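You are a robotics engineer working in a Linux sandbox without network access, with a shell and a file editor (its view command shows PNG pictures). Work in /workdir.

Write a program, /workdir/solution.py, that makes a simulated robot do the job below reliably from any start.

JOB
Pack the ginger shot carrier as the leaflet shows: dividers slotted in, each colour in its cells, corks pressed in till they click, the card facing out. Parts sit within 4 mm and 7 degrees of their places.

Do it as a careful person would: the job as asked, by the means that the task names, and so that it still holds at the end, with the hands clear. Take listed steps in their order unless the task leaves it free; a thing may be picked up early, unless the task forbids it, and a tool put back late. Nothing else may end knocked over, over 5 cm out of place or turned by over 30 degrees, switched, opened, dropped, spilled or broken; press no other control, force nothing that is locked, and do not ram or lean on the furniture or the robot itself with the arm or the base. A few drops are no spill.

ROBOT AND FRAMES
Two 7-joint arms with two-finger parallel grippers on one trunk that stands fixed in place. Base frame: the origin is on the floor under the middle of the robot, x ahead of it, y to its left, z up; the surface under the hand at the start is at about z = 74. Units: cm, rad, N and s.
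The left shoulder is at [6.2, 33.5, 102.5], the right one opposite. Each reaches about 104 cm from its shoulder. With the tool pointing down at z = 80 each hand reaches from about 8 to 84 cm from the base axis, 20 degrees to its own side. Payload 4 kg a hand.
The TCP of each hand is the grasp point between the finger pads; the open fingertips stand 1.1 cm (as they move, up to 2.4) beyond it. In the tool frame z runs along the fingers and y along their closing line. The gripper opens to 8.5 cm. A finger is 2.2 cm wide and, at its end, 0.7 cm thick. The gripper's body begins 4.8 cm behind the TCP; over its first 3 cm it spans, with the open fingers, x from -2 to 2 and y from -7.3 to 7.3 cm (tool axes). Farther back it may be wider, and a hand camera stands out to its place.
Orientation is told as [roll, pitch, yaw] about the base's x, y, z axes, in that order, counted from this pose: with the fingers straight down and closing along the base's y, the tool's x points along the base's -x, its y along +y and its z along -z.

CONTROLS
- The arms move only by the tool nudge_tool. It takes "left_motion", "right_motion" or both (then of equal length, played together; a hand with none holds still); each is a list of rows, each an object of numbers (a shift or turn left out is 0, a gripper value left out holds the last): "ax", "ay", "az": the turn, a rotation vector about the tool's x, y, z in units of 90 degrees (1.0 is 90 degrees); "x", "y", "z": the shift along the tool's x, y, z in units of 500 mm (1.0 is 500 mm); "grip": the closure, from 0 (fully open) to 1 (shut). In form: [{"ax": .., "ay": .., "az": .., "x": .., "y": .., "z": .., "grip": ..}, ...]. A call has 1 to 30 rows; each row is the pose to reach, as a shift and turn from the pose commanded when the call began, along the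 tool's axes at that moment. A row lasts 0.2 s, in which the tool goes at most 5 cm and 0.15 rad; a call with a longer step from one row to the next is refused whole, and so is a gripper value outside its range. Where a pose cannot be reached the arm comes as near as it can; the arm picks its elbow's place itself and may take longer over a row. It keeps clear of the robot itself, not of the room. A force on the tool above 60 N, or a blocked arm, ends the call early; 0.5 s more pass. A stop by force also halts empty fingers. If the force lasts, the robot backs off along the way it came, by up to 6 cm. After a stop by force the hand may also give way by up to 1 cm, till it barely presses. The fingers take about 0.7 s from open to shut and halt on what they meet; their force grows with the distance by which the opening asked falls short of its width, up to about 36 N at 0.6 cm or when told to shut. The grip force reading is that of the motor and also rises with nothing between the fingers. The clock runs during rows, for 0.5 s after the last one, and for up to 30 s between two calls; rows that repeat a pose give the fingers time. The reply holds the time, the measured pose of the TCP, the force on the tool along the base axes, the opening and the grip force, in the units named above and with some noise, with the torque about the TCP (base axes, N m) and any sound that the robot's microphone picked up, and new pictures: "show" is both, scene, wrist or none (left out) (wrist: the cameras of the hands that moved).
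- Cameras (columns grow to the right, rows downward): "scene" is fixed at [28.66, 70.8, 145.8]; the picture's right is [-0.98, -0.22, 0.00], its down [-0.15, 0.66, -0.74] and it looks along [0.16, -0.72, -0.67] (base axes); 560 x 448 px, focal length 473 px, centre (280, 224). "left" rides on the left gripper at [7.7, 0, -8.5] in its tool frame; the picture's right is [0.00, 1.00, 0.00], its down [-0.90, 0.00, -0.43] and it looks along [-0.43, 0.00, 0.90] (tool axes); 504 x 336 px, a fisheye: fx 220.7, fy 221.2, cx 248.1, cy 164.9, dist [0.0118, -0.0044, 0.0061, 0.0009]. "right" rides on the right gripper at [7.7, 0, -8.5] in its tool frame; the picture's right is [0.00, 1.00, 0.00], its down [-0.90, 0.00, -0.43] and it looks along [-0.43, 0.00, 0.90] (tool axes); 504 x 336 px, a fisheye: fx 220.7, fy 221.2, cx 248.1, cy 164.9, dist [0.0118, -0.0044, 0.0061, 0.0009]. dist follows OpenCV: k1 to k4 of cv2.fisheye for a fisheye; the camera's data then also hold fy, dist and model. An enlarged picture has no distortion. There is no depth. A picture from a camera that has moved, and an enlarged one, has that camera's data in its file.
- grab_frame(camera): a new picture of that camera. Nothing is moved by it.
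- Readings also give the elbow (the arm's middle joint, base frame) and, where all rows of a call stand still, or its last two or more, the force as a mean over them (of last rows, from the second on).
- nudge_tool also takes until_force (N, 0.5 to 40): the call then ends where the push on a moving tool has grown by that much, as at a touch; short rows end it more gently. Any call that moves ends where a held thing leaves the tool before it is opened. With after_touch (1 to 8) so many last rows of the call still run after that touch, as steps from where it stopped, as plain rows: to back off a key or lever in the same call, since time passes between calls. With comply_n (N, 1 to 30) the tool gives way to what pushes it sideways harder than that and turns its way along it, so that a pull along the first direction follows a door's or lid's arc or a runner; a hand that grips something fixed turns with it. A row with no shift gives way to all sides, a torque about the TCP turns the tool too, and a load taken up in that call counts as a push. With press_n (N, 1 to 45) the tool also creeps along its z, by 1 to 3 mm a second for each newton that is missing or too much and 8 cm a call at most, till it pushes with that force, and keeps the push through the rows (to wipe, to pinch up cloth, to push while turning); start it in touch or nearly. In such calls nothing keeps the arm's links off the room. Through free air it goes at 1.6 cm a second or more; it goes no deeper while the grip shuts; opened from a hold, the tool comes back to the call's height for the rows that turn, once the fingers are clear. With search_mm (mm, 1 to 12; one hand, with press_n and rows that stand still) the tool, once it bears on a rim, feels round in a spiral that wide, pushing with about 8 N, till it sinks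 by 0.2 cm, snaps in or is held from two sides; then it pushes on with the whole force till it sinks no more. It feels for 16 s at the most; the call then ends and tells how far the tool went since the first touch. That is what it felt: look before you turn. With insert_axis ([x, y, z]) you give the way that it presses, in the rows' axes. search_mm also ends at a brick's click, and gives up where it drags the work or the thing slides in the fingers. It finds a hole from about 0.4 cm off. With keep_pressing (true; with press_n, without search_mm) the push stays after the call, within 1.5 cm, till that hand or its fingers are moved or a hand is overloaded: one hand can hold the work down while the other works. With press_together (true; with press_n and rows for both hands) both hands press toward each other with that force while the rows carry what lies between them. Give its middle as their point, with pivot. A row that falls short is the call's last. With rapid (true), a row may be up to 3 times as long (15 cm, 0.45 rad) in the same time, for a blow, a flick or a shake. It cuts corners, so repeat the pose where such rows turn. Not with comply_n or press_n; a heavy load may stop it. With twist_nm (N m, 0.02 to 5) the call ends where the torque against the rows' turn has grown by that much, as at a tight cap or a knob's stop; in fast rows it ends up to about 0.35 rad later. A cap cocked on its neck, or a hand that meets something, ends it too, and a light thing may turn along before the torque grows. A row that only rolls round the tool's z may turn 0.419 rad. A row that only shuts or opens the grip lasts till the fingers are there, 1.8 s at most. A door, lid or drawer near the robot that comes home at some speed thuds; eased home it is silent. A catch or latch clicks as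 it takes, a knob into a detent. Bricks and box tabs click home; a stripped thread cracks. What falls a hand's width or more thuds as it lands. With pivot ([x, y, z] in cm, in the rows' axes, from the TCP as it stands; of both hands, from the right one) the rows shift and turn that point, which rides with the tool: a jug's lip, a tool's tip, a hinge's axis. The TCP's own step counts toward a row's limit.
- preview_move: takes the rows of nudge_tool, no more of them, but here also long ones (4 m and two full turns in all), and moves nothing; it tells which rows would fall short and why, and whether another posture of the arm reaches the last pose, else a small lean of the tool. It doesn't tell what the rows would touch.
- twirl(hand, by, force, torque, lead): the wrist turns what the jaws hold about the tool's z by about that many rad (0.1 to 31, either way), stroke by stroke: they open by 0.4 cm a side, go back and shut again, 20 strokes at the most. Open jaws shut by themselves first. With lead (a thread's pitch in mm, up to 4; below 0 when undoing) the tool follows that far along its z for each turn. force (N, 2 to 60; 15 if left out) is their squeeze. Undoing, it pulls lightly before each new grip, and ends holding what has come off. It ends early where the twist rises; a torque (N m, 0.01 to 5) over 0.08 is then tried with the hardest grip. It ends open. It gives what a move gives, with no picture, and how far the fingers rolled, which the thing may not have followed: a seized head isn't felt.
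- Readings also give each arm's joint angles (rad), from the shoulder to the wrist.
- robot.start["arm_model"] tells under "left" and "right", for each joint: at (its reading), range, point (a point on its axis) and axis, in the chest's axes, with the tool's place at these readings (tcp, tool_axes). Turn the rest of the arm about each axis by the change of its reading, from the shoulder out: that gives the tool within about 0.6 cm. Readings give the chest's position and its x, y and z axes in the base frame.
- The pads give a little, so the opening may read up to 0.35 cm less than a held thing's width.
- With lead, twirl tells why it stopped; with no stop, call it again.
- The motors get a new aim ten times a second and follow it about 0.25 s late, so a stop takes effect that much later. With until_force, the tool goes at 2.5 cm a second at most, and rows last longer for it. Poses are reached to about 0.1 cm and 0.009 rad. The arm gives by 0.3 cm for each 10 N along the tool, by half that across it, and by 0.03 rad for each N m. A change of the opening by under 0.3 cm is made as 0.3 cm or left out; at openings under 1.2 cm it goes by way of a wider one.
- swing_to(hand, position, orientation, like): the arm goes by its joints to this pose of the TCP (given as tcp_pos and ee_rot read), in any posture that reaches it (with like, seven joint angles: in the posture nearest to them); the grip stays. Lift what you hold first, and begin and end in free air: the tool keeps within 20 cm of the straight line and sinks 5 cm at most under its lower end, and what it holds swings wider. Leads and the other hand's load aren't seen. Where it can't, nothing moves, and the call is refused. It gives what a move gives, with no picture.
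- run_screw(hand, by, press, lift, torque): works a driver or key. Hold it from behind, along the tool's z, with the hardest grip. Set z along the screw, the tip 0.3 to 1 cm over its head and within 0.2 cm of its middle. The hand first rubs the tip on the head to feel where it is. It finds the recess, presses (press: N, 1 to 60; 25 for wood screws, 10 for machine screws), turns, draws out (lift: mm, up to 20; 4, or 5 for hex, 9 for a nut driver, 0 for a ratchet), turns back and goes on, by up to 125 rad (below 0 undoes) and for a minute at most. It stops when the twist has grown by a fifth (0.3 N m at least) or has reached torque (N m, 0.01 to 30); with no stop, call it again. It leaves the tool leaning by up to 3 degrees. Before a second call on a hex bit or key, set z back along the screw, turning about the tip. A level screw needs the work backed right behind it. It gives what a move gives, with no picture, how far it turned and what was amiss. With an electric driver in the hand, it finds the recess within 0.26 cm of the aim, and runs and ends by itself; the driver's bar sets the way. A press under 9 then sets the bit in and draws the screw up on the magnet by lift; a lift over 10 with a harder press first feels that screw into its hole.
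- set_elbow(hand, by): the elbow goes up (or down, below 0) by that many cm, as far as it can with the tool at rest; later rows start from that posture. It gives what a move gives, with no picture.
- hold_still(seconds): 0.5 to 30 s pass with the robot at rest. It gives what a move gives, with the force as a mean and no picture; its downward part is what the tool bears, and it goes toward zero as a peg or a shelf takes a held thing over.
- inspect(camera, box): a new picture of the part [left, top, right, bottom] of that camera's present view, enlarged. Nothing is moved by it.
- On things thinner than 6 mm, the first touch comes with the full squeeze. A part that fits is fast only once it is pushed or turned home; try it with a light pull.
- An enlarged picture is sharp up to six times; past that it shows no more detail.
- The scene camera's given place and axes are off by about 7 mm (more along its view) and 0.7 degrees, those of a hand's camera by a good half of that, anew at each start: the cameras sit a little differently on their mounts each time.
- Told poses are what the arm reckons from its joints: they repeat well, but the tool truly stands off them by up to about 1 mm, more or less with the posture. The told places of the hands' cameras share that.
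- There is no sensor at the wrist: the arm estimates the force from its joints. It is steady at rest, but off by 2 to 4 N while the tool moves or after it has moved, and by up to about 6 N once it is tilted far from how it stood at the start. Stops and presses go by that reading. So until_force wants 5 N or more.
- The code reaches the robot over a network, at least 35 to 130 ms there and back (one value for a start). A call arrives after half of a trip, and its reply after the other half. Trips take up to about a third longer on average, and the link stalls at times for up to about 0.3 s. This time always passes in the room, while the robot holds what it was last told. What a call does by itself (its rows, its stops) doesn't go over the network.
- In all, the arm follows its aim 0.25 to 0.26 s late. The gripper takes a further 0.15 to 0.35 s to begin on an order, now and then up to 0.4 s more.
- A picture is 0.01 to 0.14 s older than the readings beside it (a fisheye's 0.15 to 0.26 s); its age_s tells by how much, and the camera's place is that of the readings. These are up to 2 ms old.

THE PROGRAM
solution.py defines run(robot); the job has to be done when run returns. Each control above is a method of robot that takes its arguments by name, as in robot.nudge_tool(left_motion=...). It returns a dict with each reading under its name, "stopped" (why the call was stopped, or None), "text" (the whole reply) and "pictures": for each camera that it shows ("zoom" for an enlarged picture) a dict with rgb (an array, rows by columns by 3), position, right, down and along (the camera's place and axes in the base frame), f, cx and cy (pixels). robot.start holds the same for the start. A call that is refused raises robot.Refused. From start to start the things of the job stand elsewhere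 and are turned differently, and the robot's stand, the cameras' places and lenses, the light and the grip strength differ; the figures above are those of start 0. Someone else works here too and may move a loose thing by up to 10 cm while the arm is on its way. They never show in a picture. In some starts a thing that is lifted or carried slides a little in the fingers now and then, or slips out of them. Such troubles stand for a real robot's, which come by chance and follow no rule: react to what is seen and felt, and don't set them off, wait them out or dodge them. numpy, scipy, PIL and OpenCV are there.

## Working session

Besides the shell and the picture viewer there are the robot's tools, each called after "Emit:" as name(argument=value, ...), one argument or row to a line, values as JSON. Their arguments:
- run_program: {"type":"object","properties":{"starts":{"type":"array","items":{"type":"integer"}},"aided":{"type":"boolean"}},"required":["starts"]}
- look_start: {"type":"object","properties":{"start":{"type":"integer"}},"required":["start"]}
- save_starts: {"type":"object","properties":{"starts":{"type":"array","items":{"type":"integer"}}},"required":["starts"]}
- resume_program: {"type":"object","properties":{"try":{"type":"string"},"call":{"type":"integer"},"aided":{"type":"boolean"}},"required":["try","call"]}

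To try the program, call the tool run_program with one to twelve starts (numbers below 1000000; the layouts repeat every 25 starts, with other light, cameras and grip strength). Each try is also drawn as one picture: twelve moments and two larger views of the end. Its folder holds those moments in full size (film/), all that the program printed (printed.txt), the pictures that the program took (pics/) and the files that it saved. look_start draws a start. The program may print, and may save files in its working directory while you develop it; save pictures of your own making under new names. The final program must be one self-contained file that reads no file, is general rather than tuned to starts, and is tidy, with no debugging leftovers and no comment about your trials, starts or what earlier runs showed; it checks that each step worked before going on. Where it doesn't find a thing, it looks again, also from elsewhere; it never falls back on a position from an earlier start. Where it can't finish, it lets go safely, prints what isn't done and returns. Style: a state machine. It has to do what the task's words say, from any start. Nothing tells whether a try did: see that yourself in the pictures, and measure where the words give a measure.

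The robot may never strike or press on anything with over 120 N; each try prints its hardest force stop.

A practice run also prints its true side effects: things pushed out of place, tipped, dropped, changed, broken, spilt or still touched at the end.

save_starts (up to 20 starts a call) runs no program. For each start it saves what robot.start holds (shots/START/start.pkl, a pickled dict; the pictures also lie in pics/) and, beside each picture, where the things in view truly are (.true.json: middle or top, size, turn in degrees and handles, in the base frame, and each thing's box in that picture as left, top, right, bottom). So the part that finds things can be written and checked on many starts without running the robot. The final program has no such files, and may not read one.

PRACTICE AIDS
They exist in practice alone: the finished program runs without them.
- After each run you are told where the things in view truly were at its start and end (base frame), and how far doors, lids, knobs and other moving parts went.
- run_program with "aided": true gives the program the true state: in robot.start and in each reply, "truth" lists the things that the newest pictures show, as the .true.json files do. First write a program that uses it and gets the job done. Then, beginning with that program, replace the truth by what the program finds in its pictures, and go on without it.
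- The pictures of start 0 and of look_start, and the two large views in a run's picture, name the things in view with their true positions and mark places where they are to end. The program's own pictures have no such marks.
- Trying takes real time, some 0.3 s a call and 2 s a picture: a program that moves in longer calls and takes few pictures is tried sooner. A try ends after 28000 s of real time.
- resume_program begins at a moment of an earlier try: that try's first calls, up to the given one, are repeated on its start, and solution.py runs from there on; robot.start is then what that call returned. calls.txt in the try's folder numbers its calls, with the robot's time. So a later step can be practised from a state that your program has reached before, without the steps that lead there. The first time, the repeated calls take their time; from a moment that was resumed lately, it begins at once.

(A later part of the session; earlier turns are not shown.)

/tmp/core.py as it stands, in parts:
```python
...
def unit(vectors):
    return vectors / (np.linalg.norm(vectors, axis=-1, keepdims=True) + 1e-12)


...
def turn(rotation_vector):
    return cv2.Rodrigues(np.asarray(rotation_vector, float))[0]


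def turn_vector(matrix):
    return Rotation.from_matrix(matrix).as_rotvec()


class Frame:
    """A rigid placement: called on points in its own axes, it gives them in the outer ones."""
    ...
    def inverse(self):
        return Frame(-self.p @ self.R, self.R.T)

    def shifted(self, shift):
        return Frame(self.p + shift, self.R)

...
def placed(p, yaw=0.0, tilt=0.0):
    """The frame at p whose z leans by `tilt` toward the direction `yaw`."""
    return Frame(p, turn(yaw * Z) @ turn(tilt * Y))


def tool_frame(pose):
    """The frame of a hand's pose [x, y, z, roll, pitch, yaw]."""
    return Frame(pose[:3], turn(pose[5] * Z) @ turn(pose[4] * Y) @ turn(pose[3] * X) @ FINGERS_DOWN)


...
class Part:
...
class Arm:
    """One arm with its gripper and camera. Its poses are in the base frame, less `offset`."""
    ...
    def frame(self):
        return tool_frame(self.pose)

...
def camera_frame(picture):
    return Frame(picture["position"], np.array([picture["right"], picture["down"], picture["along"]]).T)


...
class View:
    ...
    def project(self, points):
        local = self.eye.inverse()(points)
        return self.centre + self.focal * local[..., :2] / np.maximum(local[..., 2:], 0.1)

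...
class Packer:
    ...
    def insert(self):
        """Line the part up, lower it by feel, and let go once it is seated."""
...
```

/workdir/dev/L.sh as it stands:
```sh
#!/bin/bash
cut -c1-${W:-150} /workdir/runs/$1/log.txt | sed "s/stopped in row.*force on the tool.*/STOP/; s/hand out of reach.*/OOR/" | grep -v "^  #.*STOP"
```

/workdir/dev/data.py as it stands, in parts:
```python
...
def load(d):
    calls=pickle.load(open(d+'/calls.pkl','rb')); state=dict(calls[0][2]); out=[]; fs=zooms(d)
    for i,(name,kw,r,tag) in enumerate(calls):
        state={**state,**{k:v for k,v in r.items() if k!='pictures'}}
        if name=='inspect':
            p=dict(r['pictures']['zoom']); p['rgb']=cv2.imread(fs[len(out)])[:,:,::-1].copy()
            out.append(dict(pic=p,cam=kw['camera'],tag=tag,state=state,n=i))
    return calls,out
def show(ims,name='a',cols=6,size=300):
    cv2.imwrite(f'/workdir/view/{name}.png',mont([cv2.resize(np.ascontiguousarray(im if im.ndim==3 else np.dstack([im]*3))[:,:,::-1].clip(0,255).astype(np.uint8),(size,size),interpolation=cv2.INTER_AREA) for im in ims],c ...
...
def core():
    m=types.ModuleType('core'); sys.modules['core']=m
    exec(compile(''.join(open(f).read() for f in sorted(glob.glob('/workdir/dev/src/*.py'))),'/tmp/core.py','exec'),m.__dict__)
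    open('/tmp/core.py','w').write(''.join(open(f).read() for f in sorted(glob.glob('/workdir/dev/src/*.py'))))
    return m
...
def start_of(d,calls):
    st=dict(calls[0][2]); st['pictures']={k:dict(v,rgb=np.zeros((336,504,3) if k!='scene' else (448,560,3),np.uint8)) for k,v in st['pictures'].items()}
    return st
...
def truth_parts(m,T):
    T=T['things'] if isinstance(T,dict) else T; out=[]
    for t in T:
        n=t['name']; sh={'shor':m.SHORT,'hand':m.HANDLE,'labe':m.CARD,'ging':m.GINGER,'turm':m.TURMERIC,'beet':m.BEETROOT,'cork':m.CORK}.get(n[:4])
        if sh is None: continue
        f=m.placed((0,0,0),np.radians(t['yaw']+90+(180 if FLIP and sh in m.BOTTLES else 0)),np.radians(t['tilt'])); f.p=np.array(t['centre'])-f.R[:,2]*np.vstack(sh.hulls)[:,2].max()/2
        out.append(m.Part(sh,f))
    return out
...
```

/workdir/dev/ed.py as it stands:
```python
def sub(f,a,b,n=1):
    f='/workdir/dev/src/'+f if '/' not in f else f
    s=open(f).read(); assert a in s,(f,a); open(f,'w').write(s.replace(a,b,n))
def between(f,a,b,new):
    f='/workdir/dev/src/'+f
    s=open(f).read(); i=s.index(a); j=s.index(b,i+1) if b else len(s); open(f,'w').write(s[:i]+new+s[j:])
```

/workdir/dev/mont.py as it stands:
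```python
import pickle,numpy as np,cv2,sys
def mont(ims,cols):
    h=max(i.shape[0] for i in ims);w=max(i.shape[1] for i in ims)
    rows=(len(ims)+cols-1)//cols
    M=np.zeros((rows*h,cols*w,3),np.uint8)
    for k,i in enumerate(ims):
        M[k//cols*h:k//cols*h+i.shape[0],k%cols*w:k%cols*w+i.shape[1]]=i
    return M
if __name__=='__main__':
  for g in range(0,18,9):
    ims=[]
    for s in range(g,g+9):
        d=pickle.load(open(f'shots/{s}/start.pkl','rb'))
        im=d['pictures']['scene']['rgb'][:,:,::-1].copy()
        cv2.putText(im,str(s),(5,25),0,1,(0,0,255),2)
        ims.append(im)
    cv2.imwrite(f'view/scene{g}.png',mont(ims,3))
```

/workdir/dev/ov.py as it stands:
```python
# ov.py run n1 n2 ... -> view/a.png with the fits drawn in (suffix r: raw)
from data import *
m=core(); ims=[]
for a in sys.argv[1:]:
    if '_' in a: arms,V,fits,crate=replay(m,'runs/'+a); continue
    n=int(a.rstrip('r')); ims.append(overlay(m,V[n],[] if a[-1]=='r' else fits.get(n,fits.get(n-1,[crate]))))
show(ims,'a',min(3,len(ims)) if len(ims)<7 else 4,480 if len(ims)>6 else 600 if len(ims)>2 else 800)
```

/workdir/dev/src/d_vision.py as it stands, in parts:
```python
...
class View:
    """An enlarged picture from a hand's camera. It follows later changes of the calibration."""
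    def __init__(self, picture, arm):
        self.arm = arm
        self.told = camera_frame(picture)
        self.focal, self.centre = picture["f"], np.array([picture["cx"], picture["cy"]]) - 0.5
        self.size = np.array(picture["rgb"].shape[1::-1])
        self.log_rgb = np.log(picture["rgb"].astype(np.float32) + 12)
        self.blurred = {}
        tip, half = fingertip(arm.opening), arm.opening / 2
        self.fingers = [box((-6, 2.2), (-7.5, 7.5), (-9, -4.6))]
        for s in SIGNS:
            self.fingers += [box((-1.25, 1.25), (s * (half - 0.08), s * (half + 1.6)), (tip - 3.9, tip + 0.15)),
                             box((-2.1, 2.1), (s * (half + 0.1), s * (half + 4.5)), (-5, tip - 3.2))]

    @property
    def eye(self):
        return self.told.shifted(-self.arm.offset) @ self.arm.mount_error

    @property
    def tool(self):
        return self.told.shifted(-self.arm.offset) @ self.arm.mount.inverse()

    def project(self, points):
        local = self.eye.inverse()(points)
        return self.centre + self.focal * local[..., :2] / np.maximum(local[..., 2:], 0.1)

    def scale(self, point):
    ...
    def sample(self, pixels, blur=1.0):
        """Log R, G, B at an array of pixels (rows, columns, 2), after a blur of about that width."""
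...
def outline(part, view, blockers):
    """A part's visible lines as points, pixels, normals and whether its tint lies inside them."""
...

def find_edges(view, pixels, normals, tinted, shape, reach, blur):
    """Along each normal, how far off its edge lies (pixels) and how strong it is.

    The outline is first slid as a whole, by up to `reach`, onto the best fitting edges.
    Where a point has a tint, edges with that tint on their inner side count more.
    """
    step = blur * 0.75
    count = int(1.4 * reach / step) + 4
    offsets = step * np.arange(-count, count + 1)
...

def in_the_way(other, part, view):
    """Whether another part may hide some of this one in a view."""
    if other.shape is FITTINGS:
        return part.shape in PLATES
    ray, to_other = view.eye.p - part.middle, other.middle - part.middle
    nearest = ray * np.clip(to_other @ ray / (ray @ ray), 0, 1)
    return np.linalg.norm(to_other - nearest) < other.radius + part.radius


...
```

View /workdir/view/a.png

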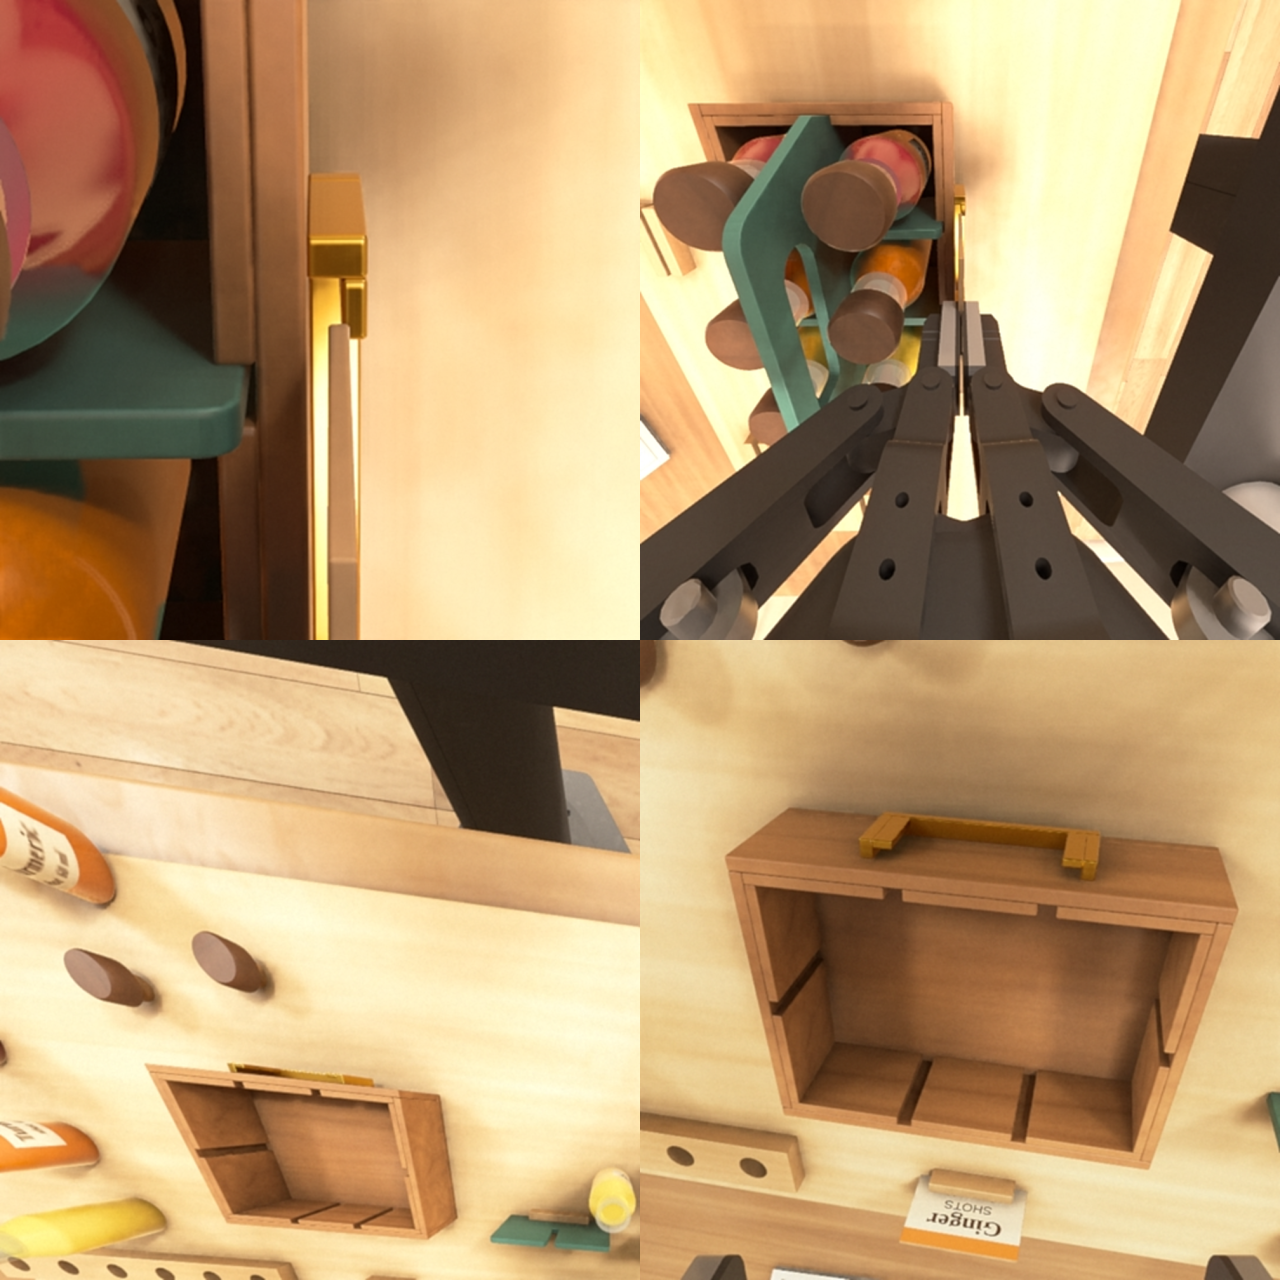

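```bash
cd /workdir; python3 dev/ov.py 017_start24 238 240 245 245r 248 248r; W=150 dev/L.sh 017_start24 | sed -n 100,112p;  W=150 dev/L.sh 017_start24 | grep -A16 "\[9\]"
```

```text
   fit#248 crat[43.11 -8.68 77.68] T0.0 m0.74 d[0.06 0.21 0.  ] rot[-0.    0.    0.35]
   move#249 e[0.03 0.   0.05 0.   0.   0.  ] F[-0.2 -0.9 -0.4] M[ 0.01 -0.12  0.08] o2.37 None
   move#250 e[ 0.03 -0.01  0.58  0.2  -0.1   0.  ] F[-0.1 -0.9  0.6] M[0.02 0.   0.08] o2.37 STOP
   grip#251 3.40 -> 3.46 f0.1
== insert->CHECK #252 t416 cpu0.1 
   fit#253 ging[45.78 -3.53 80.45] T0.8 m0.66 |err[0.28 0.07 0.25] T0 d[0.04 0.03 0.37] rot[ 0.3  -1.39  0.04]
== check->CHOOSE #253 t416 cpu0.0 
== choose->GRASP #253 t416 cpu0.1 [4] left ging[26.91 15.31 79.63] T0.0 m0.47 grasp[26.91 15.31 85.03  0.    0.    1.57] o4.1 packs=True goal[40.49 -3
   fit#257 ging[26.75 15.14 79.63] T0.0 m0.47 |err[0.05 0.04 0.03] T0 d[-0.16 -0.17  0.  ] rot[-0.02 -0.02  3.84]
   fit#259 ging[26.73 15.14 79.63] T0.0 m0.50 |err[0.03 0.04 0.03] T0 d[-0.01  0.01 -0.  ] rot[-0.    0.01  4.29]
   grip#261 0.00 -> 2.43 f37.1
== grasp->CARRY #261 t434 cpu0.1 
== carry->INSERT #263 t440 cpu0.0 
== choose->GRASP #347 t566 cpu0.6 [9] right cork[ 28.84 -24.74  76.16] T0.0 m0.77 grasp[ 29.36 -24.74  78.42   0.     0.3    0.  ] o4.4 packs=True goa
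   fit#349 cork[ 28.81 -24.69  76.16] T0.0 m0.75 |err[ 0.01  0.11 -0.14] T0 d[-0.04  0.05 -0.  ] rot[ 0.   -0.01 -1.35]
   fit#351 cork[ 28.82 -24.68  76.16] T0.0 m0.69 |err[ 0.02  0.12 -0.14] T0 d[ 0.02  0.01 -0.  ] rot[-0.   -0.01 -0.4 ]
   grip#353 0.00 -> 2.82 f36.6
== grasp->CARRY #353 t576 cpu0.1 
== carry->INSERT #356 t585 cpu0.1 
   fit#357 cork[45.63 -3.82 88.12] T1.0 m0.60 |err[ 0.13 -0.02  0.02] T2 d[-0.   -0.09  0.14] rot[ 0.14  1.86 -0.01]
   fit#357 ging[45.75 -3.51 80.08] T0.0 m0.52 |err[ 0.25  0.09 -0.12] T0 d[0.   0.04 0.  ] rot[-0.  0.  0.]
   fit#359 cork[45.79 -3.45 87.54] T0.0 m0.56 |err[ 0.09 -0.05  0.04] T2 d[0.   0.   0.03] rot[ 0.2   0.76 -0.01]
   fit#359 ging[45.75 -3.53 80.08] T0.0 m0.59 |err[ 0.25  0.07 -0.12] T0 d[-0.    0.02  0.  ] rot[-0.01 -0.    0.  ]
   move#360 e[ 0.03 -0.03 -0.08  0.    0.   -0.2 ] F[-1.  -2.5 -0.1] M[ 0.3  -0.15  0.27] o2.82 None
  #361 t590.4 ['heard: snap']
   press#361 z86.51 F[-5.8 -3.3 23.3] o2.72
   grip#362 3.70 -> 3.68 f0.1
== insert->CHECK #363 t594 cpu0.2 
   fit#364 cork[47.01 -3.34 84.69] T0.5 m0.47 |err[ 1.61  0.06 -0.21] T0 d[ 0.35 -0.12 -0.09] rot[ 0.8  -0.05 -0.15]
== check->CHOOSE #364 t594 cpu0.0 
```

View /workdir/view/a.png

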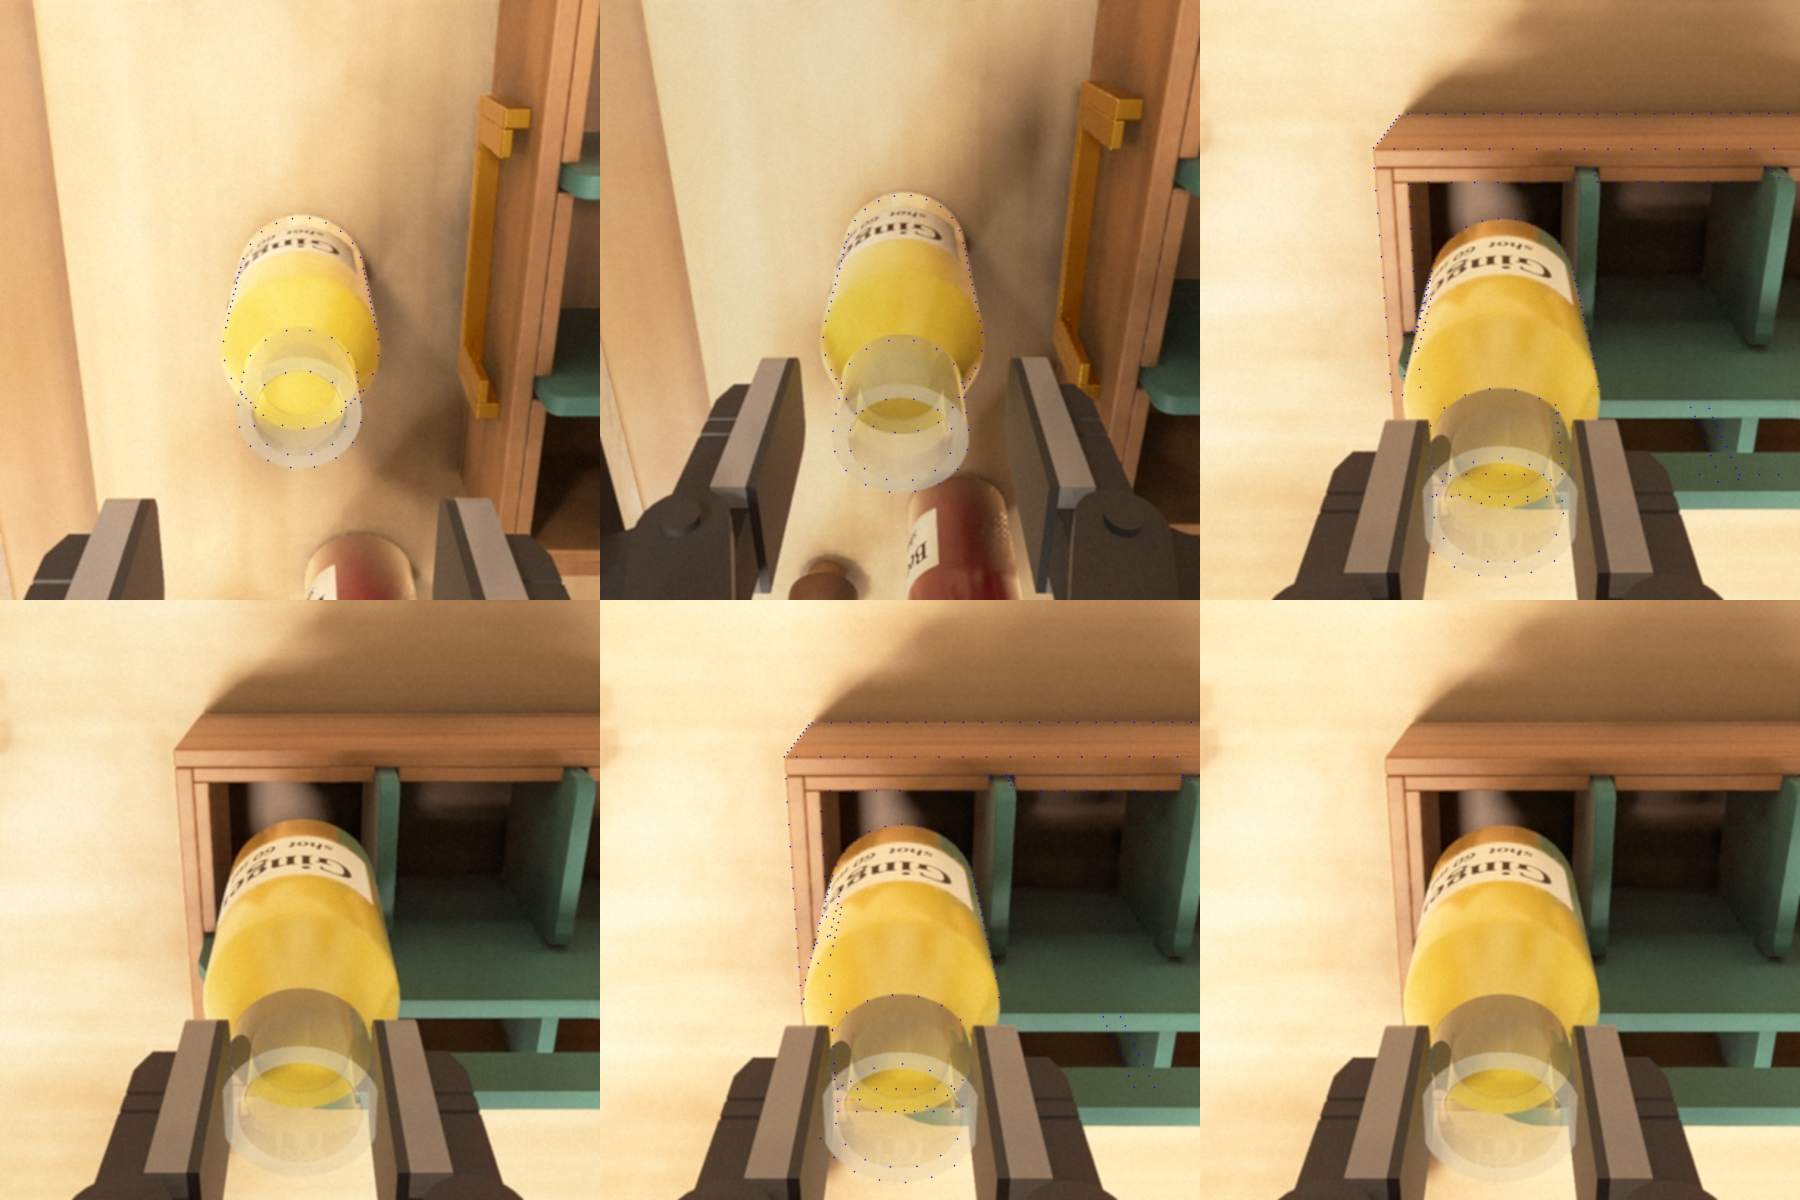

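```bash
cd /workdir; cat > dev/slides.py <<'E'
import sys; sys.path.insert(0,'/workdir/dev')
from data import *
m=core()
for d in sys.argv[1:]:
    calls=pickle.load(open(f'runs/{d}/calls.pkl','rb')); st=dict(calls[0][2]); seq=[]; out=[]; prev=None
    for i,(name,kw,r,tag) in enumerate(calls):
        st.update({k:v for k,v in r.items() if k!='pictures'})
        if name!='inspect' or 'truth' not in r: continue
        h=kw['camera']; C=m.camera_frame(r['pictures']['zoom']); T=m.tool_frame(np.r_[st[h+'_tcp_pos'],st[h+'_ee_rot']])
        th=r['truth']; th=th['things'] if isinstance(th,dict) else th
        if not th: continue
        t=min(th,key=lambda t:np.linalg.norm(np.array(t['centre'])-T((0,0,3))))
        cur=(tag,t['name'][:4],T.inverse()(t['centre']),t['tilt'],i)
        if prev and prev[0]=='grasp' and tag in('insert','set_down') and prev[1]==cur[1]:
            dd=cur[2]-prev[2]; out.append(f"{cur[1]}#{i}({dd[0]:.2f},{dd[1]:.2f},{dd[2]:.2f}|T{prev[3]}>{cur[3]})")
        prev=cur
    print(d,' '.join(out))
E
python3 dev/slides.py 017_start12 017_start16 017_start24 017_start20 016_start12 016_start17 015_start17 015_start3
```

```text
017_start12 shor#87(0.11,-0.02,-0.00|T0>1) shor#115(-0.06,-0.17,0.04|T0>0) hand#145(0.05,-0.02,-0.06|T0>0) ging#176(0.01,-0.14,-0.01|T0>0) ging#194(0.01,-0.03,0.01|T0>0) turm#211(0.07,0.06,0.01|T0>0) turm#228(-0.06,-0.04,-0.01|T0>0) beet#245(0.09,0.10,-0.01|T0>0) beet#263(0.01,-0.04,-0.01|T0>1) cork#280(0.07,-0.13,-0.04|T0>1) cork#298(-0.12,0.08,-0.02|T0>0) cork#315(0.06,-0.05,-0.03|T0>0) cork#332(-0.07,-0.10,-0.15|T0>2) cork#350(0.06,-0.01,-0.04|T0>0) cork#367(-0.07,-0.03,-0.08|T0>1) labe#385(-0.07,-0.03,-0.00|T0>0)
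017_start16 shor#88(0.15,0.04,0.04|T0>0) shor#123(0.06,-0.04,0.06|T0>0) hand#144(0.09,0.08,0.43|T0>2) ging#213(0.01,-0.01,-0.00|T0>0) ging#231(-0.04,0.03,0.06|T0>0) turm#248(0.01,-0.10,0.03|T0>0) turm#265(0.00,0.00,0.03|T0>0) beet#282(-0.07,0.03,-0.01|T0>0) beet#300(-0.02,0.06,0.02|T0>1) cork#317(0.05,-0.08,-0.04|T0>0) cork#335(-0.05,0.05,-0.01|T0>0) cork#352(-0.02,0.00,-0.08|T0>0) cork#370(-0.11,0.16,-0.02|T0>1) cork#387(-0.01,-0.05,-0.10|T0>0) cork#405(0.02,0.11,0.06|T180>90) cork#445(-0.04,-0.06,0.02|T180>90) cork#461(-0.14,-0.07,-0.13|T90>0) cork#476(-0.08,-0.09,-0.05|T0>0) labe#493(-0.06,0.15,0.07|T0>1)
017_start24 shor#111(0.06,0.02,-0.01|T0>1) shor#186(0.19,0.09,0.05|T0>0) hand#211(-0.05,0.03,-0.04|T0>0) ging#245(0.06,0.08,0.33|T0>0) ging#264(-0.06,-0.18,0.38|T0>0) turm#281(0.04,0.19,-0.04|T0>1) turm#298(0.05,0.05,-0.03|T0>1) beet#318(-0.02,0.13,-0.03|T0>0) beet#340(0.06,0.02,-0.06|T0>0) cork#357(0.03,0.04,0.03|T0>2) cork#374(-0.00,0.13,-0.06|T0>1) cork#391(-0.07,-0.06,-0.02|T0>0) cork#411(0.07,0.04,-0.01|T0>1) cork#432(-0.04,0.03,0.02|T0>0) cork#449(0.10,0.04,-0.01|T0>1) labe#471(-0.01,0.02,0.02|T0>1)
017_start20 shor#93(-0.08,0.06,0.00|T0>0) shor#132(-0.00,-0.12,0.03|T0>0)
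016_start12 shor#172(-0.01,0.20,0.02|T0>0) shor#194(-0.21,0.09,-0.05|T0>0) hand#226(0.02,0.04,-0.05|T0>0)
016_start17 shor#94(0.03,0.07,-0.22|T0>0) shor#132(0.03,-0.02,-0.01|T0>0)
015_start17 
015_start3 
```

```bash
cd /workdir/dev; cp -r src /tmp/src_017; python3 - <<'E'
from ed import *
between('d_vision.py','        self.arm = arm\n        self.told','        self.focal, self.centre','''        self.arm, self.tool = arm, arm.frame
        # Moves go by the hand's reading, so the camera's place is reckoned from that reading too.
        axes = camera_frame(picture).R
        self.told = Frame(self.tool.p + axes @ arm.mount.R.T @ arm.mount.p, axes)
''')
between('d_vision.py','    @property\n    def eye','    def project','''    @property
    def eye(self):
        return self.told @ self.arm.mount_error

''')
between('d_vision.py','def find_edges','def in_the_way','''def find_edges(view, pixels, normals, tinted, shape, reaches, blur):
    """Along each normal, how far off its edge lies (pixels) and how strong it is.

    The outline is first slid as a whole, each point by up to its reach, onto the best fitting edges.
    Where a point has a tint, edges with that tint on their inner side count more.
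    """
    reach, step = reaches.max(), blur * 0.75
    count = int(1.4 * reach / step) + 4
    offsets = step * np.arange(-count, count + 1)
    lines = pixels[:, None] + offsets[:, None] * normals[:, None]
    aside = 2 * blur * normals[:, None, ::-1] * (1, -1)
    profile = sum(view.sample(lines + k * aside, blur) for k in (-1, 0, 1)) / 3
    rise = profile[:, :-4] - profile[:, 4:]
    slope = np.linalg.norm(rise, axis=2)
    toward_tint = (1 - shape.vivid) * slope + shape.vivid * rise @ unit(np.array(shape.tint))
    slope[tinted] = 1.8 * np.maximum(toward_tint, 0)[tinted]
    offsets, rows, reaches = offsets[2:-2], np.arange(len(pixels)), reaches[:, None]

    grid = np.linspace(-1, 1, 17)
    slides = reach * np.array([(a, b) for a in grid for b in grid if a * a + b * b <= 1])
    shifts = np.clip(normals @ slides.T, -reaches, reaches)
    table = ndimage.maximum_filter1d(slope / (slope + 0.15), 1 + 2 * int(reach / 12 / step + 0.5), axis=1)
    scores = table[rows[:, None], np.rint((shifts - offsets[0]) / step).astype(int)].mean(0)
    expected = shifts[:, [np.argmax(scores * (1 - 0.1 * (slides ** 2).sum(1) / reach ** 2))]]

    inner = slope[:, 1:-1]
    peaks = (inner >= slope[:, :-2]) & (inner > slope[:, 2:])
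    nearness = np.exp(-((offsets[1:-1] - expected) / np.maximum(reaches / 2.5, 2 * blur)) ** 2)
    best = np.argmax(peaks * inner / (inner + 0.1) * nearness, axis=1) + 1
    before, peak, after = (slope[rows, best + k] for k in (-1, 0, 1))
    vertex = np.clip((after - before) / (2 * peak - before - after + 1e-9) / 2, -0.5, 0.5)
    return offsets[best] + step * vertex, peak * peaks[rows, best - 1]


def fit(part, views, spread, reach=0.5, others=(), about=None, calibrate=False, finest=0.1):
    """The part moved onto the edges that the views show, and how well it then matches.

    `spread` is how far its guess may be off: three shifts and three turns, along and about the
    axes of the frame `about` (else the base's, through its middle). The search for edges narrows
    from `reach` to `finest`. With `calibrate` the mounting of the views' camera is fitted too.
    """
    part = replace(part)
    variance = np.r_[spread, np.repeat([0.5, 0.01] if calibrate else [1e-6, 1e-6], 3)] ** 2
    blockers = [[solid for other in others if in_the_way(other, part, view) for solid in other.solids]
                for view in views]
    total = np.zeros(12)
    for reach in [*np.geomspace(reach, finest, 2 + int(2 * np.log(reach / finest))), finest]:
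        pivot = about or Frame(part.middle)
        slopes, gaps, weights, widths = [np.zeros((0, 12))], [[]], [[]], [[]]
        for view, solids in zip(views, blockers):
            points, pixels, normals, tinted = outline(part, view, solids)
            if len(points) < 3:
                continue
            eye, scale = view.eye, view.scale(part.middle)
            local = eye.inverse()(points)
            pull = np.c_[normals, -(normals * local[:, :2]).sum(1) / local[:, 2]] * view.focal / local[:, 2:]
            push = pull @ eye.R.T
            slopes.append(np.c_[push @ pivot.R, np.cross(points - pivot.p, push) @ pivot.R,
                                -pull, -np.cross(local, pull)])
            doubt = 3 * np.sqrt(slopes[-1] ** 2 @ variance)
            reaches = np.maximum(np.clip(doubt, finest * scale, reach * scale), 2.5)
            gap, contrast = find_edges(view, pixels, normals, tinted, part.shape, reaches, max(0.8, scale / 50))
            gaps.append(gap)
            weights.append(contrast ** 2 / (contrast ** 2 + 0.06 ** 2))
            widths.append(reaches / 4)
        slopes, gaps, weights, widths = map(np.concatenate, (slopes, gaps, weights, widths))
        change = np.zeros(12)
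        for softness in (4, 2, 1.5, 1.5):
            misses = (gaps - slopes @ change) / widths
            trust = weights / (1 + (misses / softness) ** 2) ** 2 / widths ** 2 / 4
            change = np.linalg.solve(slopes.T * trust @ slopes + np.diag(1 / variance),
                                     slopes.T * trust @ gaps - total / variance)
        total += change
        part.frame = pivot @ Frame(change[:3], turn(change[3:6])) @ pivot.inverse() @ part.frame
        borne_out = (weights / (1 + (misses / 1.5) ** 4)).sum()
        part.match, part.evidence = borne_out / (len(weights) + 5), borne_out - 0.35 * len(weights)
        if calibrate:
            arm = views[0].arm
            arm.mount_error = arm.mount_error @ Frame(change[6:9], turn(change[9:]))
    return part


''')
E
cat > /tmp/q2.py <<'E'
# recalibrate offline with the present code, then refit every in-hand view from the hold at the grasp
import sys; sys.path.insert(0,'/workdir/dev')
from data import *
from dataclasses import replace
m=core()
SP=eval(sys.argv[1]); kinds=sys.argv[2]
for d in sys.argv[3:]:
    calls,L=load('runs/'+d); rd=start_of(d,calls); arms={h:m.Arm(None,h,rd) for h in('left','right')}
    F=pickle.load(open(f'runs/{d}/fits.pkl','rb')); V=[]
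    for l in L:
        rd.update(l['state']); v=m.View(l['pic'],arms[l['cam']]); v.tag=l['tag']; v.n=l['n']; v.truth=l['state'].get('truth'); v.rgb=l['pic']['rgb']; V.append(v)
    C={}
    for h,a in arms.items():
        c=m.Part(m.CRATE,m.Frame(*F['crate'])); vs=[v for v in V if v.arm is a and v.tag=='find_crate'][-7:]
        for r in (1.5,.2): c=m.fit(c,vs,[2,2,1,1e-4,1e-4,.1],r,calibrate=True)
        C[h]=c.frame.p-np.r_[np.round(c.frame.p[:2]),75]
    print(d,C)
    out=[]; prev=None
    for i,v in enumerate(V):
        T=truth_parts(m,v.truth or [])
        if not T: continue
        t=min(T,key=lambda t:np.linalg.norm(t.middle-v.tool((0,0,3)))); t.frame=t.frame.shifted(C[v.arm.side])
        if v.tag=='grasp':
            g=m.fit(t,[v],m.FLAT,.7); hold=v.tool.inverse()@g.frame; hold=hold.shifted(-hold(g.shape.hulls[0].mean(0))[1]*m.Y); k=0; sh=g.shape
        if v.tag=='insert' and sh.name[0:2] in kinds and t.shape is sh:
            vs=[v]
            if sh in m.PLATES:
                if V[i-1].n==v.n-1 and V[i-1].tag=='insert': continue
                vs.append(V[i+1])
            k+=1
            if k>2: continue
            p=m.Part(sh,v.tool@hold); about=m.placed(v.tool((0,0,1.5)),v.tool.yaw)
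            s=m.fit(p,vs,SP,.6,about=about,finest=.06)
            e=(s.middle-t.middle)@about.R; mv=(s.middle-p.middle)@about.R; rot=m.turn_vector(s.frame.R@p.frame.R.T)@about.R*100
            print(f"  {sh.name[:4]}#{v.n} m{s.match:.2f} err {e[0]:5.2f} {e[1]:5.2f} {e[2]:5.2f}  moved {mv[0]:5.2f} {mv[1]:5.2f} {mv[2]:5.2f} rot {rot[0]:4.1f} {rot[1]:4.1f} {rot[2]:4.1f}")
E
cd /workdir; python3 /tmp/q2.py "[.07,.04,.4,.003,.04,.003]" sh,ha,ca 017_start12 017_start16 017_start20 017_start24
```

```text
017_start12 {'left': array([-0.099,  0.004, -0.18 ]), 'right': array([-0.056,  0.065, -0.103])}
  shor#87 m0.81 err -0.10 -0.00  0.01  moved -0.09 -0.04  0.02 rot  0.0  0.8  0.1
  shor#96 m0.78 err -0.13 -0.05  0.04  moved -0.09 -0.05  0.04 rot -0.2  1.1  0.2
  shor#115 m0.82 err -0.14  0.05  0.02  moved  0.06 -0.01 -0.02 rot -0.2 -1.8 -0.2
  shor#127 m0.82 err -0.10 -0.03 -0.06  moved  0.05 -0.01 -0.02 rot -0.2 -1.7 -0.1
  hand#145 m0.78 err  0.07  0.02 -0.08  moved -0.06 -0.01 -0.02 rot -0.0  0.7 -0.2
  hand#158 m0.79 err -0.00  0.10 -0.06  moved -0.05 -0.02 -0.01 rot -0.1  0.6 -0.2
  card#385 m0.74 err -0.06 -0.01 -0.06  moved -0.01  0.00 -0.06 rot -0.1  0.4 -0.0
  card#390 m0.84 err -0.01 -0.01 -0.04  moved -0.02  0.00 -0.05 rot  0.1  0.6  0.0
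017_start16 {'left': array([-0.009, -0.006, -0.009]), 'right': array([-0.025, -0.025, -0.06 ])}
  shor#88 m0.85 err  0.05 -0.02 -0.08  moved -0.13 -0.00 -0.11 rot  0.3  1.4  0.0
  shor#91 m0.84 err -0.00 -0.04 -0.07  moved -0.13 -0.01 -0.08 rot  0.2  1.6  0.0
  shor#123 m0.84 err -0.01 -0.03 -0.11  moved -0.03 -0.01 -0.17 rot -0.0 -0.7  0.1
  shor#126 m0.84 err -0.02  0.02 -0.11  moved -0.04 -0.01 -0.14 rot  0.1 -0.7  0.1
  hand#144 m0.83 err -0.01 -0.09  0.07  moved -0.13 -0.02 -0.37 rot  0.0  2.8  0.1
  hand#149 m0.81 err -0.06 -0.07  0.02  moved -0.10 -0.02 -0.39 rot  0.0  2.7  0.0
  card#493 m0.76 err  0.04 -0.04  0.09  moved  0.05 -0.00  0.02 rot  0.4  0.8  0.1
  card#506 m0.79 err  0.04 -0.03  0.04  moved  0.04  0.00  0.03 rot  0.3  0.7  0.1
017_start20 {'left': array([ 0.027, -0.032, -0.071]), 'right': array([ 0.107, -0.077, -0.173])}
  shor#93 m0.84 err -0.03 -0.04 -0.05  moved  0.00  0.02 -0.05 rot  0.0 -0.7 -0.0
  shor#97 m0.84 err -0.02  0.03  0.00  moved -0.01  0.03 -0.02 rot  0.2 -0.8 -0.1
  shor#132 m0.86 err -0.01  0.05  0.00  moved -0.03  0.03 -0.03 rot  0.3 -0.7  0.0
  shor#145 m0.82 err  0.01 -0.04 -0.06  moved -0.03  0.02 -0.02 rot -0.0 -0.6 -0.0
017_start24 {'left': array([-0.003,  0.038, -0.092]), 'right': array([ 0.017,  0.048, -0.015])}
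  shor#111 m0.80 err  0.05 -0.01 -0.06  moved -0.02  0.00 -0.05 rot  0.4 -0.7  0.1
  shor#114 m0.80 err -0.04  0.01 -0.08  moved -0.02 -0.01 -0.05 rot  0.4 -0.8  0.1
  shor#186 m0.80 err  0.00 -0.03  0.10  moved -0.20  0.00  0.06 rot -0.1  2.1 -0.0
  shor#189 m0.79 err -0.00 -0.02 -0.01  moved -0.20  0.00  0.02 rot -0.0  1.4  0.0
  hand#211 m0.77 err  0.00  0.01 -0.21  moved  0.09 -0.01 -0.17 rot -0.1 -0.1  0.3
  hand#219 m0.82 err -0.00  0.02 -0.13  moved  0.08 -0.03 -0.10 rot -0.2 -0.2  0.4
  card#471 m0.65 err  0.02 -0.02 -0.01  moved  0.01  0.04 -0.03 rot -0.4 -0.1 -0.2
  card#475 m0.72 err -0.04  0.05 -0.04  moved  0.01  0.06 -0.02 rot -0.3  0.0 -0.3
```

```bash
cd /workdir; python3 /tmp/q2.py "[.08,.04,.4,.003,.04,.003]" gi,tu,be,co 017_start16 017_start24 | awk 'NR%2==1 || /start/'
```

```text
017_start16 {'left': array([-0.009, -0.006, -0.009]), 'right': array([-0.025, -0.025, -0.06 ])}
  ging#215 m0.52 err -0.10 -0.02  0.13  moved -0.16 -0.02  0.10 rot -0.3  1.0  0.0
  ging#233 m0.59 err -0.18 -0.03  0.24  moved -0.11 -0.00  0.25 rot  0.0 -0.3 -0.0
  turm#250 m0.47 err -0.13  0.06  0.06  moved -0.16  0.03  0.11 rot  0.3  1.2  0.0
  turm#267 m0.51 err -0.12 -0.07  0.13  moved -0.15 -0.03  0.12 rot -0.3  0.6  0.0
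  beet#284 m0.52 err -0.19 -0.04  0.13  moved -0.11 -0.04  0.09 rot -0.0  0.6  0.0
  beet#302 m0.49 err -0.10  0.01  0.04  moved -0.14 -0.03  0.07 rot -0.2  1.2  0.0
  cork#319 m0.73 err -0.05 -0.06  0.16  moved -0.06  0.00  0.17 rot  0.0 -1.9 -0.0
  cork#337 m0.68 err -0.03 -0.00  0.09  moved -0.01 -0.01  0.15 rot -0.0 -1.8 -0.0
  cork#354 m0.80 err -0.03 -0.00  0.15  moved -0.04 -0.00  0.15 rot  0.0 -1.6 -0.0
  cork#372 m0.76 err  0.07  0.09  0.14  moved  0.03 -0.01  0.14 rot  0.0 -2.2 -0.0
  cork#391 m0.77 err -0.10 -0.01  0.16  moved -0.06  0.00  0.17 rot -0.0 -1.8  0.0
  cork#478 m0.72 err  0.05 -0.01  0.13  moved -0.03 -0.01  0.09 rot -0.0 -3.2  0.0
017_start24 {'left': array([-0.003,  0.038, -0.092]), 'right': array([ 0.017,  0.048, -0.015])}
  ging#245 m0.45 err -0.17  0.10  0.26  moved -0.22  0.03 -0.07 rot -0.1  1.0 -0.0
  ging#264 m0.42 err -0.12  0.02  0.09  moved -0.13 -0.00 -0.29 rot -0.1  0.7 -0.0
  turm#281 m0.36 err -0.05  0.12 -0.01  moved -0.09  0.01  0.03 rot -0.2  0.9  0.0
  turm#298 m0.45 err -0.16 -0.02  0.18  moved -0.19  0.01  0.19 rot -0.0  2.6  0.0
  beet#318 m0.48 err -0.11  0.03  0.04  moved -0.14  0.02  0.07 rot -0.3  1.2 -0.0
  beet#340 m0.44 err -0.05  0.05  0.02  moved -0.12  0.06  0.08 rot -0.0  0.6  0.0
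  cork#357 m0.58 err -0.08  0.11  0.11  moved -0.13  0.06  0.09 rot -0.1 -1.6 -0.0
  cork#374 m0.63 err -0.10 -0.01  0.00  moved -0.03  0.05  0.06 rot  0.0 -2.2 -0.0
  cork#391 m0.74 err -0.12  0.09  0.08  moved -0.03  0.06  0.10 rot -0.0 -1.9 -0.0
  cork#411 m0.68 err -0.06  0.02  0.13  moved -0.02  0.06  0.14 rot -0.0 -0.6 -0.0
  cork#432 m0.70 err -0.04  0.12  0.07  moved -0.03  0.06  0.05 rot -0.0 -1.0  0.0
  cork#449 m0.62 err -0.02  0.02  0.09  moved -0.10  0.05  0.10 rot  0.0 -1.3 -0.0
```

```bash
cd /workdir; cat > dev/recal.py <<'E'
from data import *
def recal(m,d):
    calls,L=load('runs/'+d); rd=start_of(d,calls); arms={h:m.Arm(None,h,rd) for h in('left','right')}
    F=pickle.load(open(f'runs/{d}/fits.pkl','rb')); V=[]
    for l in L:
        rd.update(l['state']); v=m.View(l['pic'],arms[l['cam']]); v.tag=l['tag']; v.n=l['n']; v.truth=l['state'].get('truth'); v.rgb=l['pic']['rgb']; V.append(v)
    C={}
    for h,a in arms.items():
        c=m.Part(m.CRATE,m.Frame(*F['crate'])); vs=[v for v in V if v.arm is a and v.tag=='find_crate'][-7:]
        for r in (1.5,.2): c=m.fit(c,vs,[2,2,1,1e-4,1e-4,.1],r,calibrate=True)
        C[h]=c.frame.p-np.r_[np.round(c.frame.p[:2]),75]
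    for v in V:
        v.T=truth_parts(m,v.truth or [])
        for t in v.T: t.frame=t.frame.shifted(C[v.arm.side])
        v.t=min(v.T,key=lambda t:np.linalg.norm(t.middle-v.tool((0,0,3))),default=None)
    return V,C
def lines(m,v,p,sc=3,crop=None,r=None):
    im=cv2.resize(v.rgb,None,fx=sc,fy=sc,interpolation=cv2.INTER_CUBIC)
    for u in m.outline(p,v,[])[1]: cv2.circle(im,tuple(((u+.5)*sc).astype(int)),3,(0,0,255),-1)
    c=(v.project(p.middle if crop is None else crop)+.5)*sc; R=int((r or p.radius*1.1)*v.scale(p.middle)*sc)
    return cv2.getRectSubPix(im,(2*R,2*R),tuple(map(float,c)))
E
cat > /tmp/q3.py <<'E'
import sys; sys.path.insert(0,'/workdir/dev')
from recal import *
m=core(); V,C=recal(m,'017_start16'); N={v.n:v for v in V}
ims=[lines(m,N[n],N[n].t,r=r,crop=N[n].t.frame((0,0,z))) for n,r,z in ((248,4.2,6),(282,4.2,6),(277,4.2,6),(317,2.2,1.5),(312,2.2,1.5),(405,2.2,1.5))]
show(ims,'a',3,640)
E
python3 /tmp/q3.py
```

```text
Traceback (most recent call last):
  File "/tmp/q3.py", line 4, in <module>
    ims=[lines(m,N[n],N[n].t,r=r,crop=N[n].t.frame((0,0,z))) for n,r,z in ((248,4.2,6),(282,4.2,6),(277,4.2,6),(317,2.2,1.5),(312,2.2,1.5),(405,2.2,1.5))]
                 ~^^^
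KeyError: 312
```

View /workdir/view/a.png

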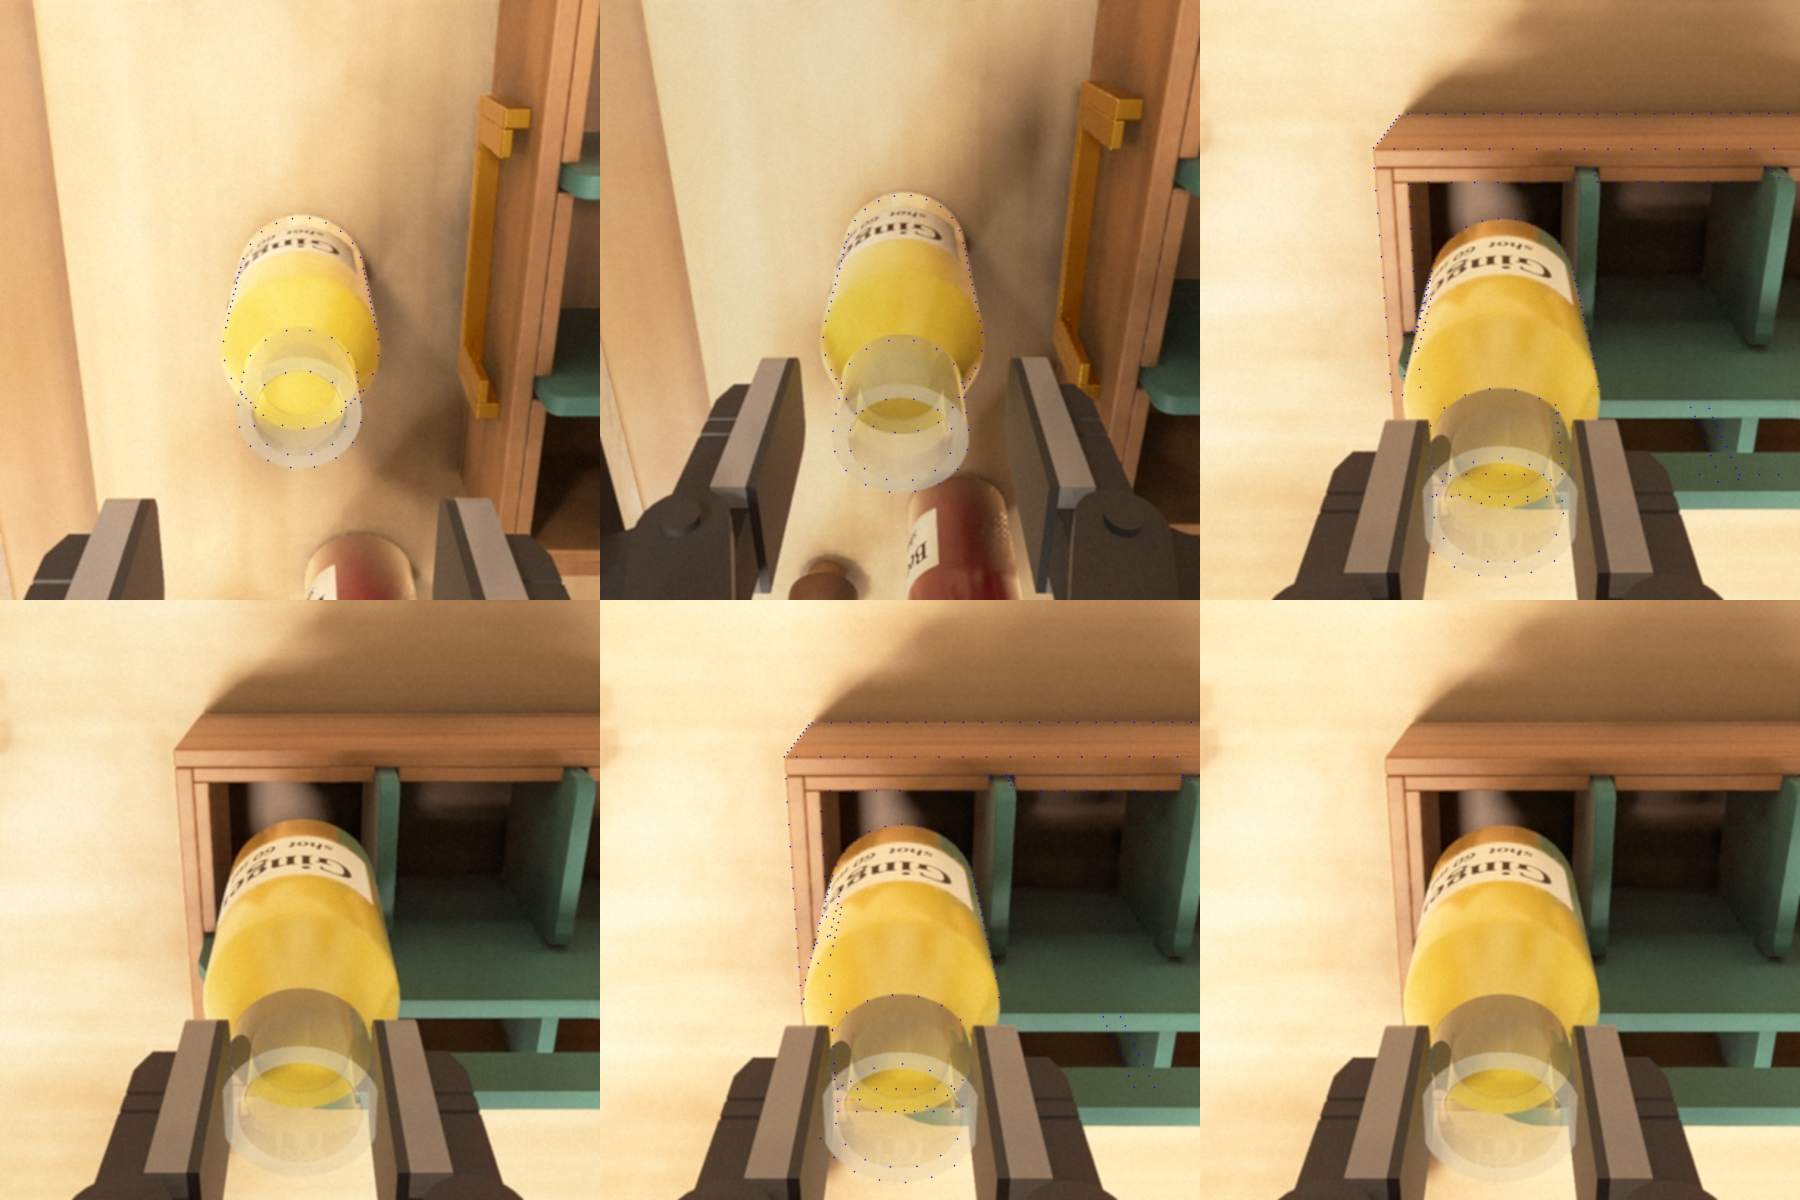

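```bash
cd /workdir; sed -i 's/(312,2.2/(311,2.2/' /tmp/q3.py; python3 /tmp/q3.py && echo ok
```

```text
ok
```

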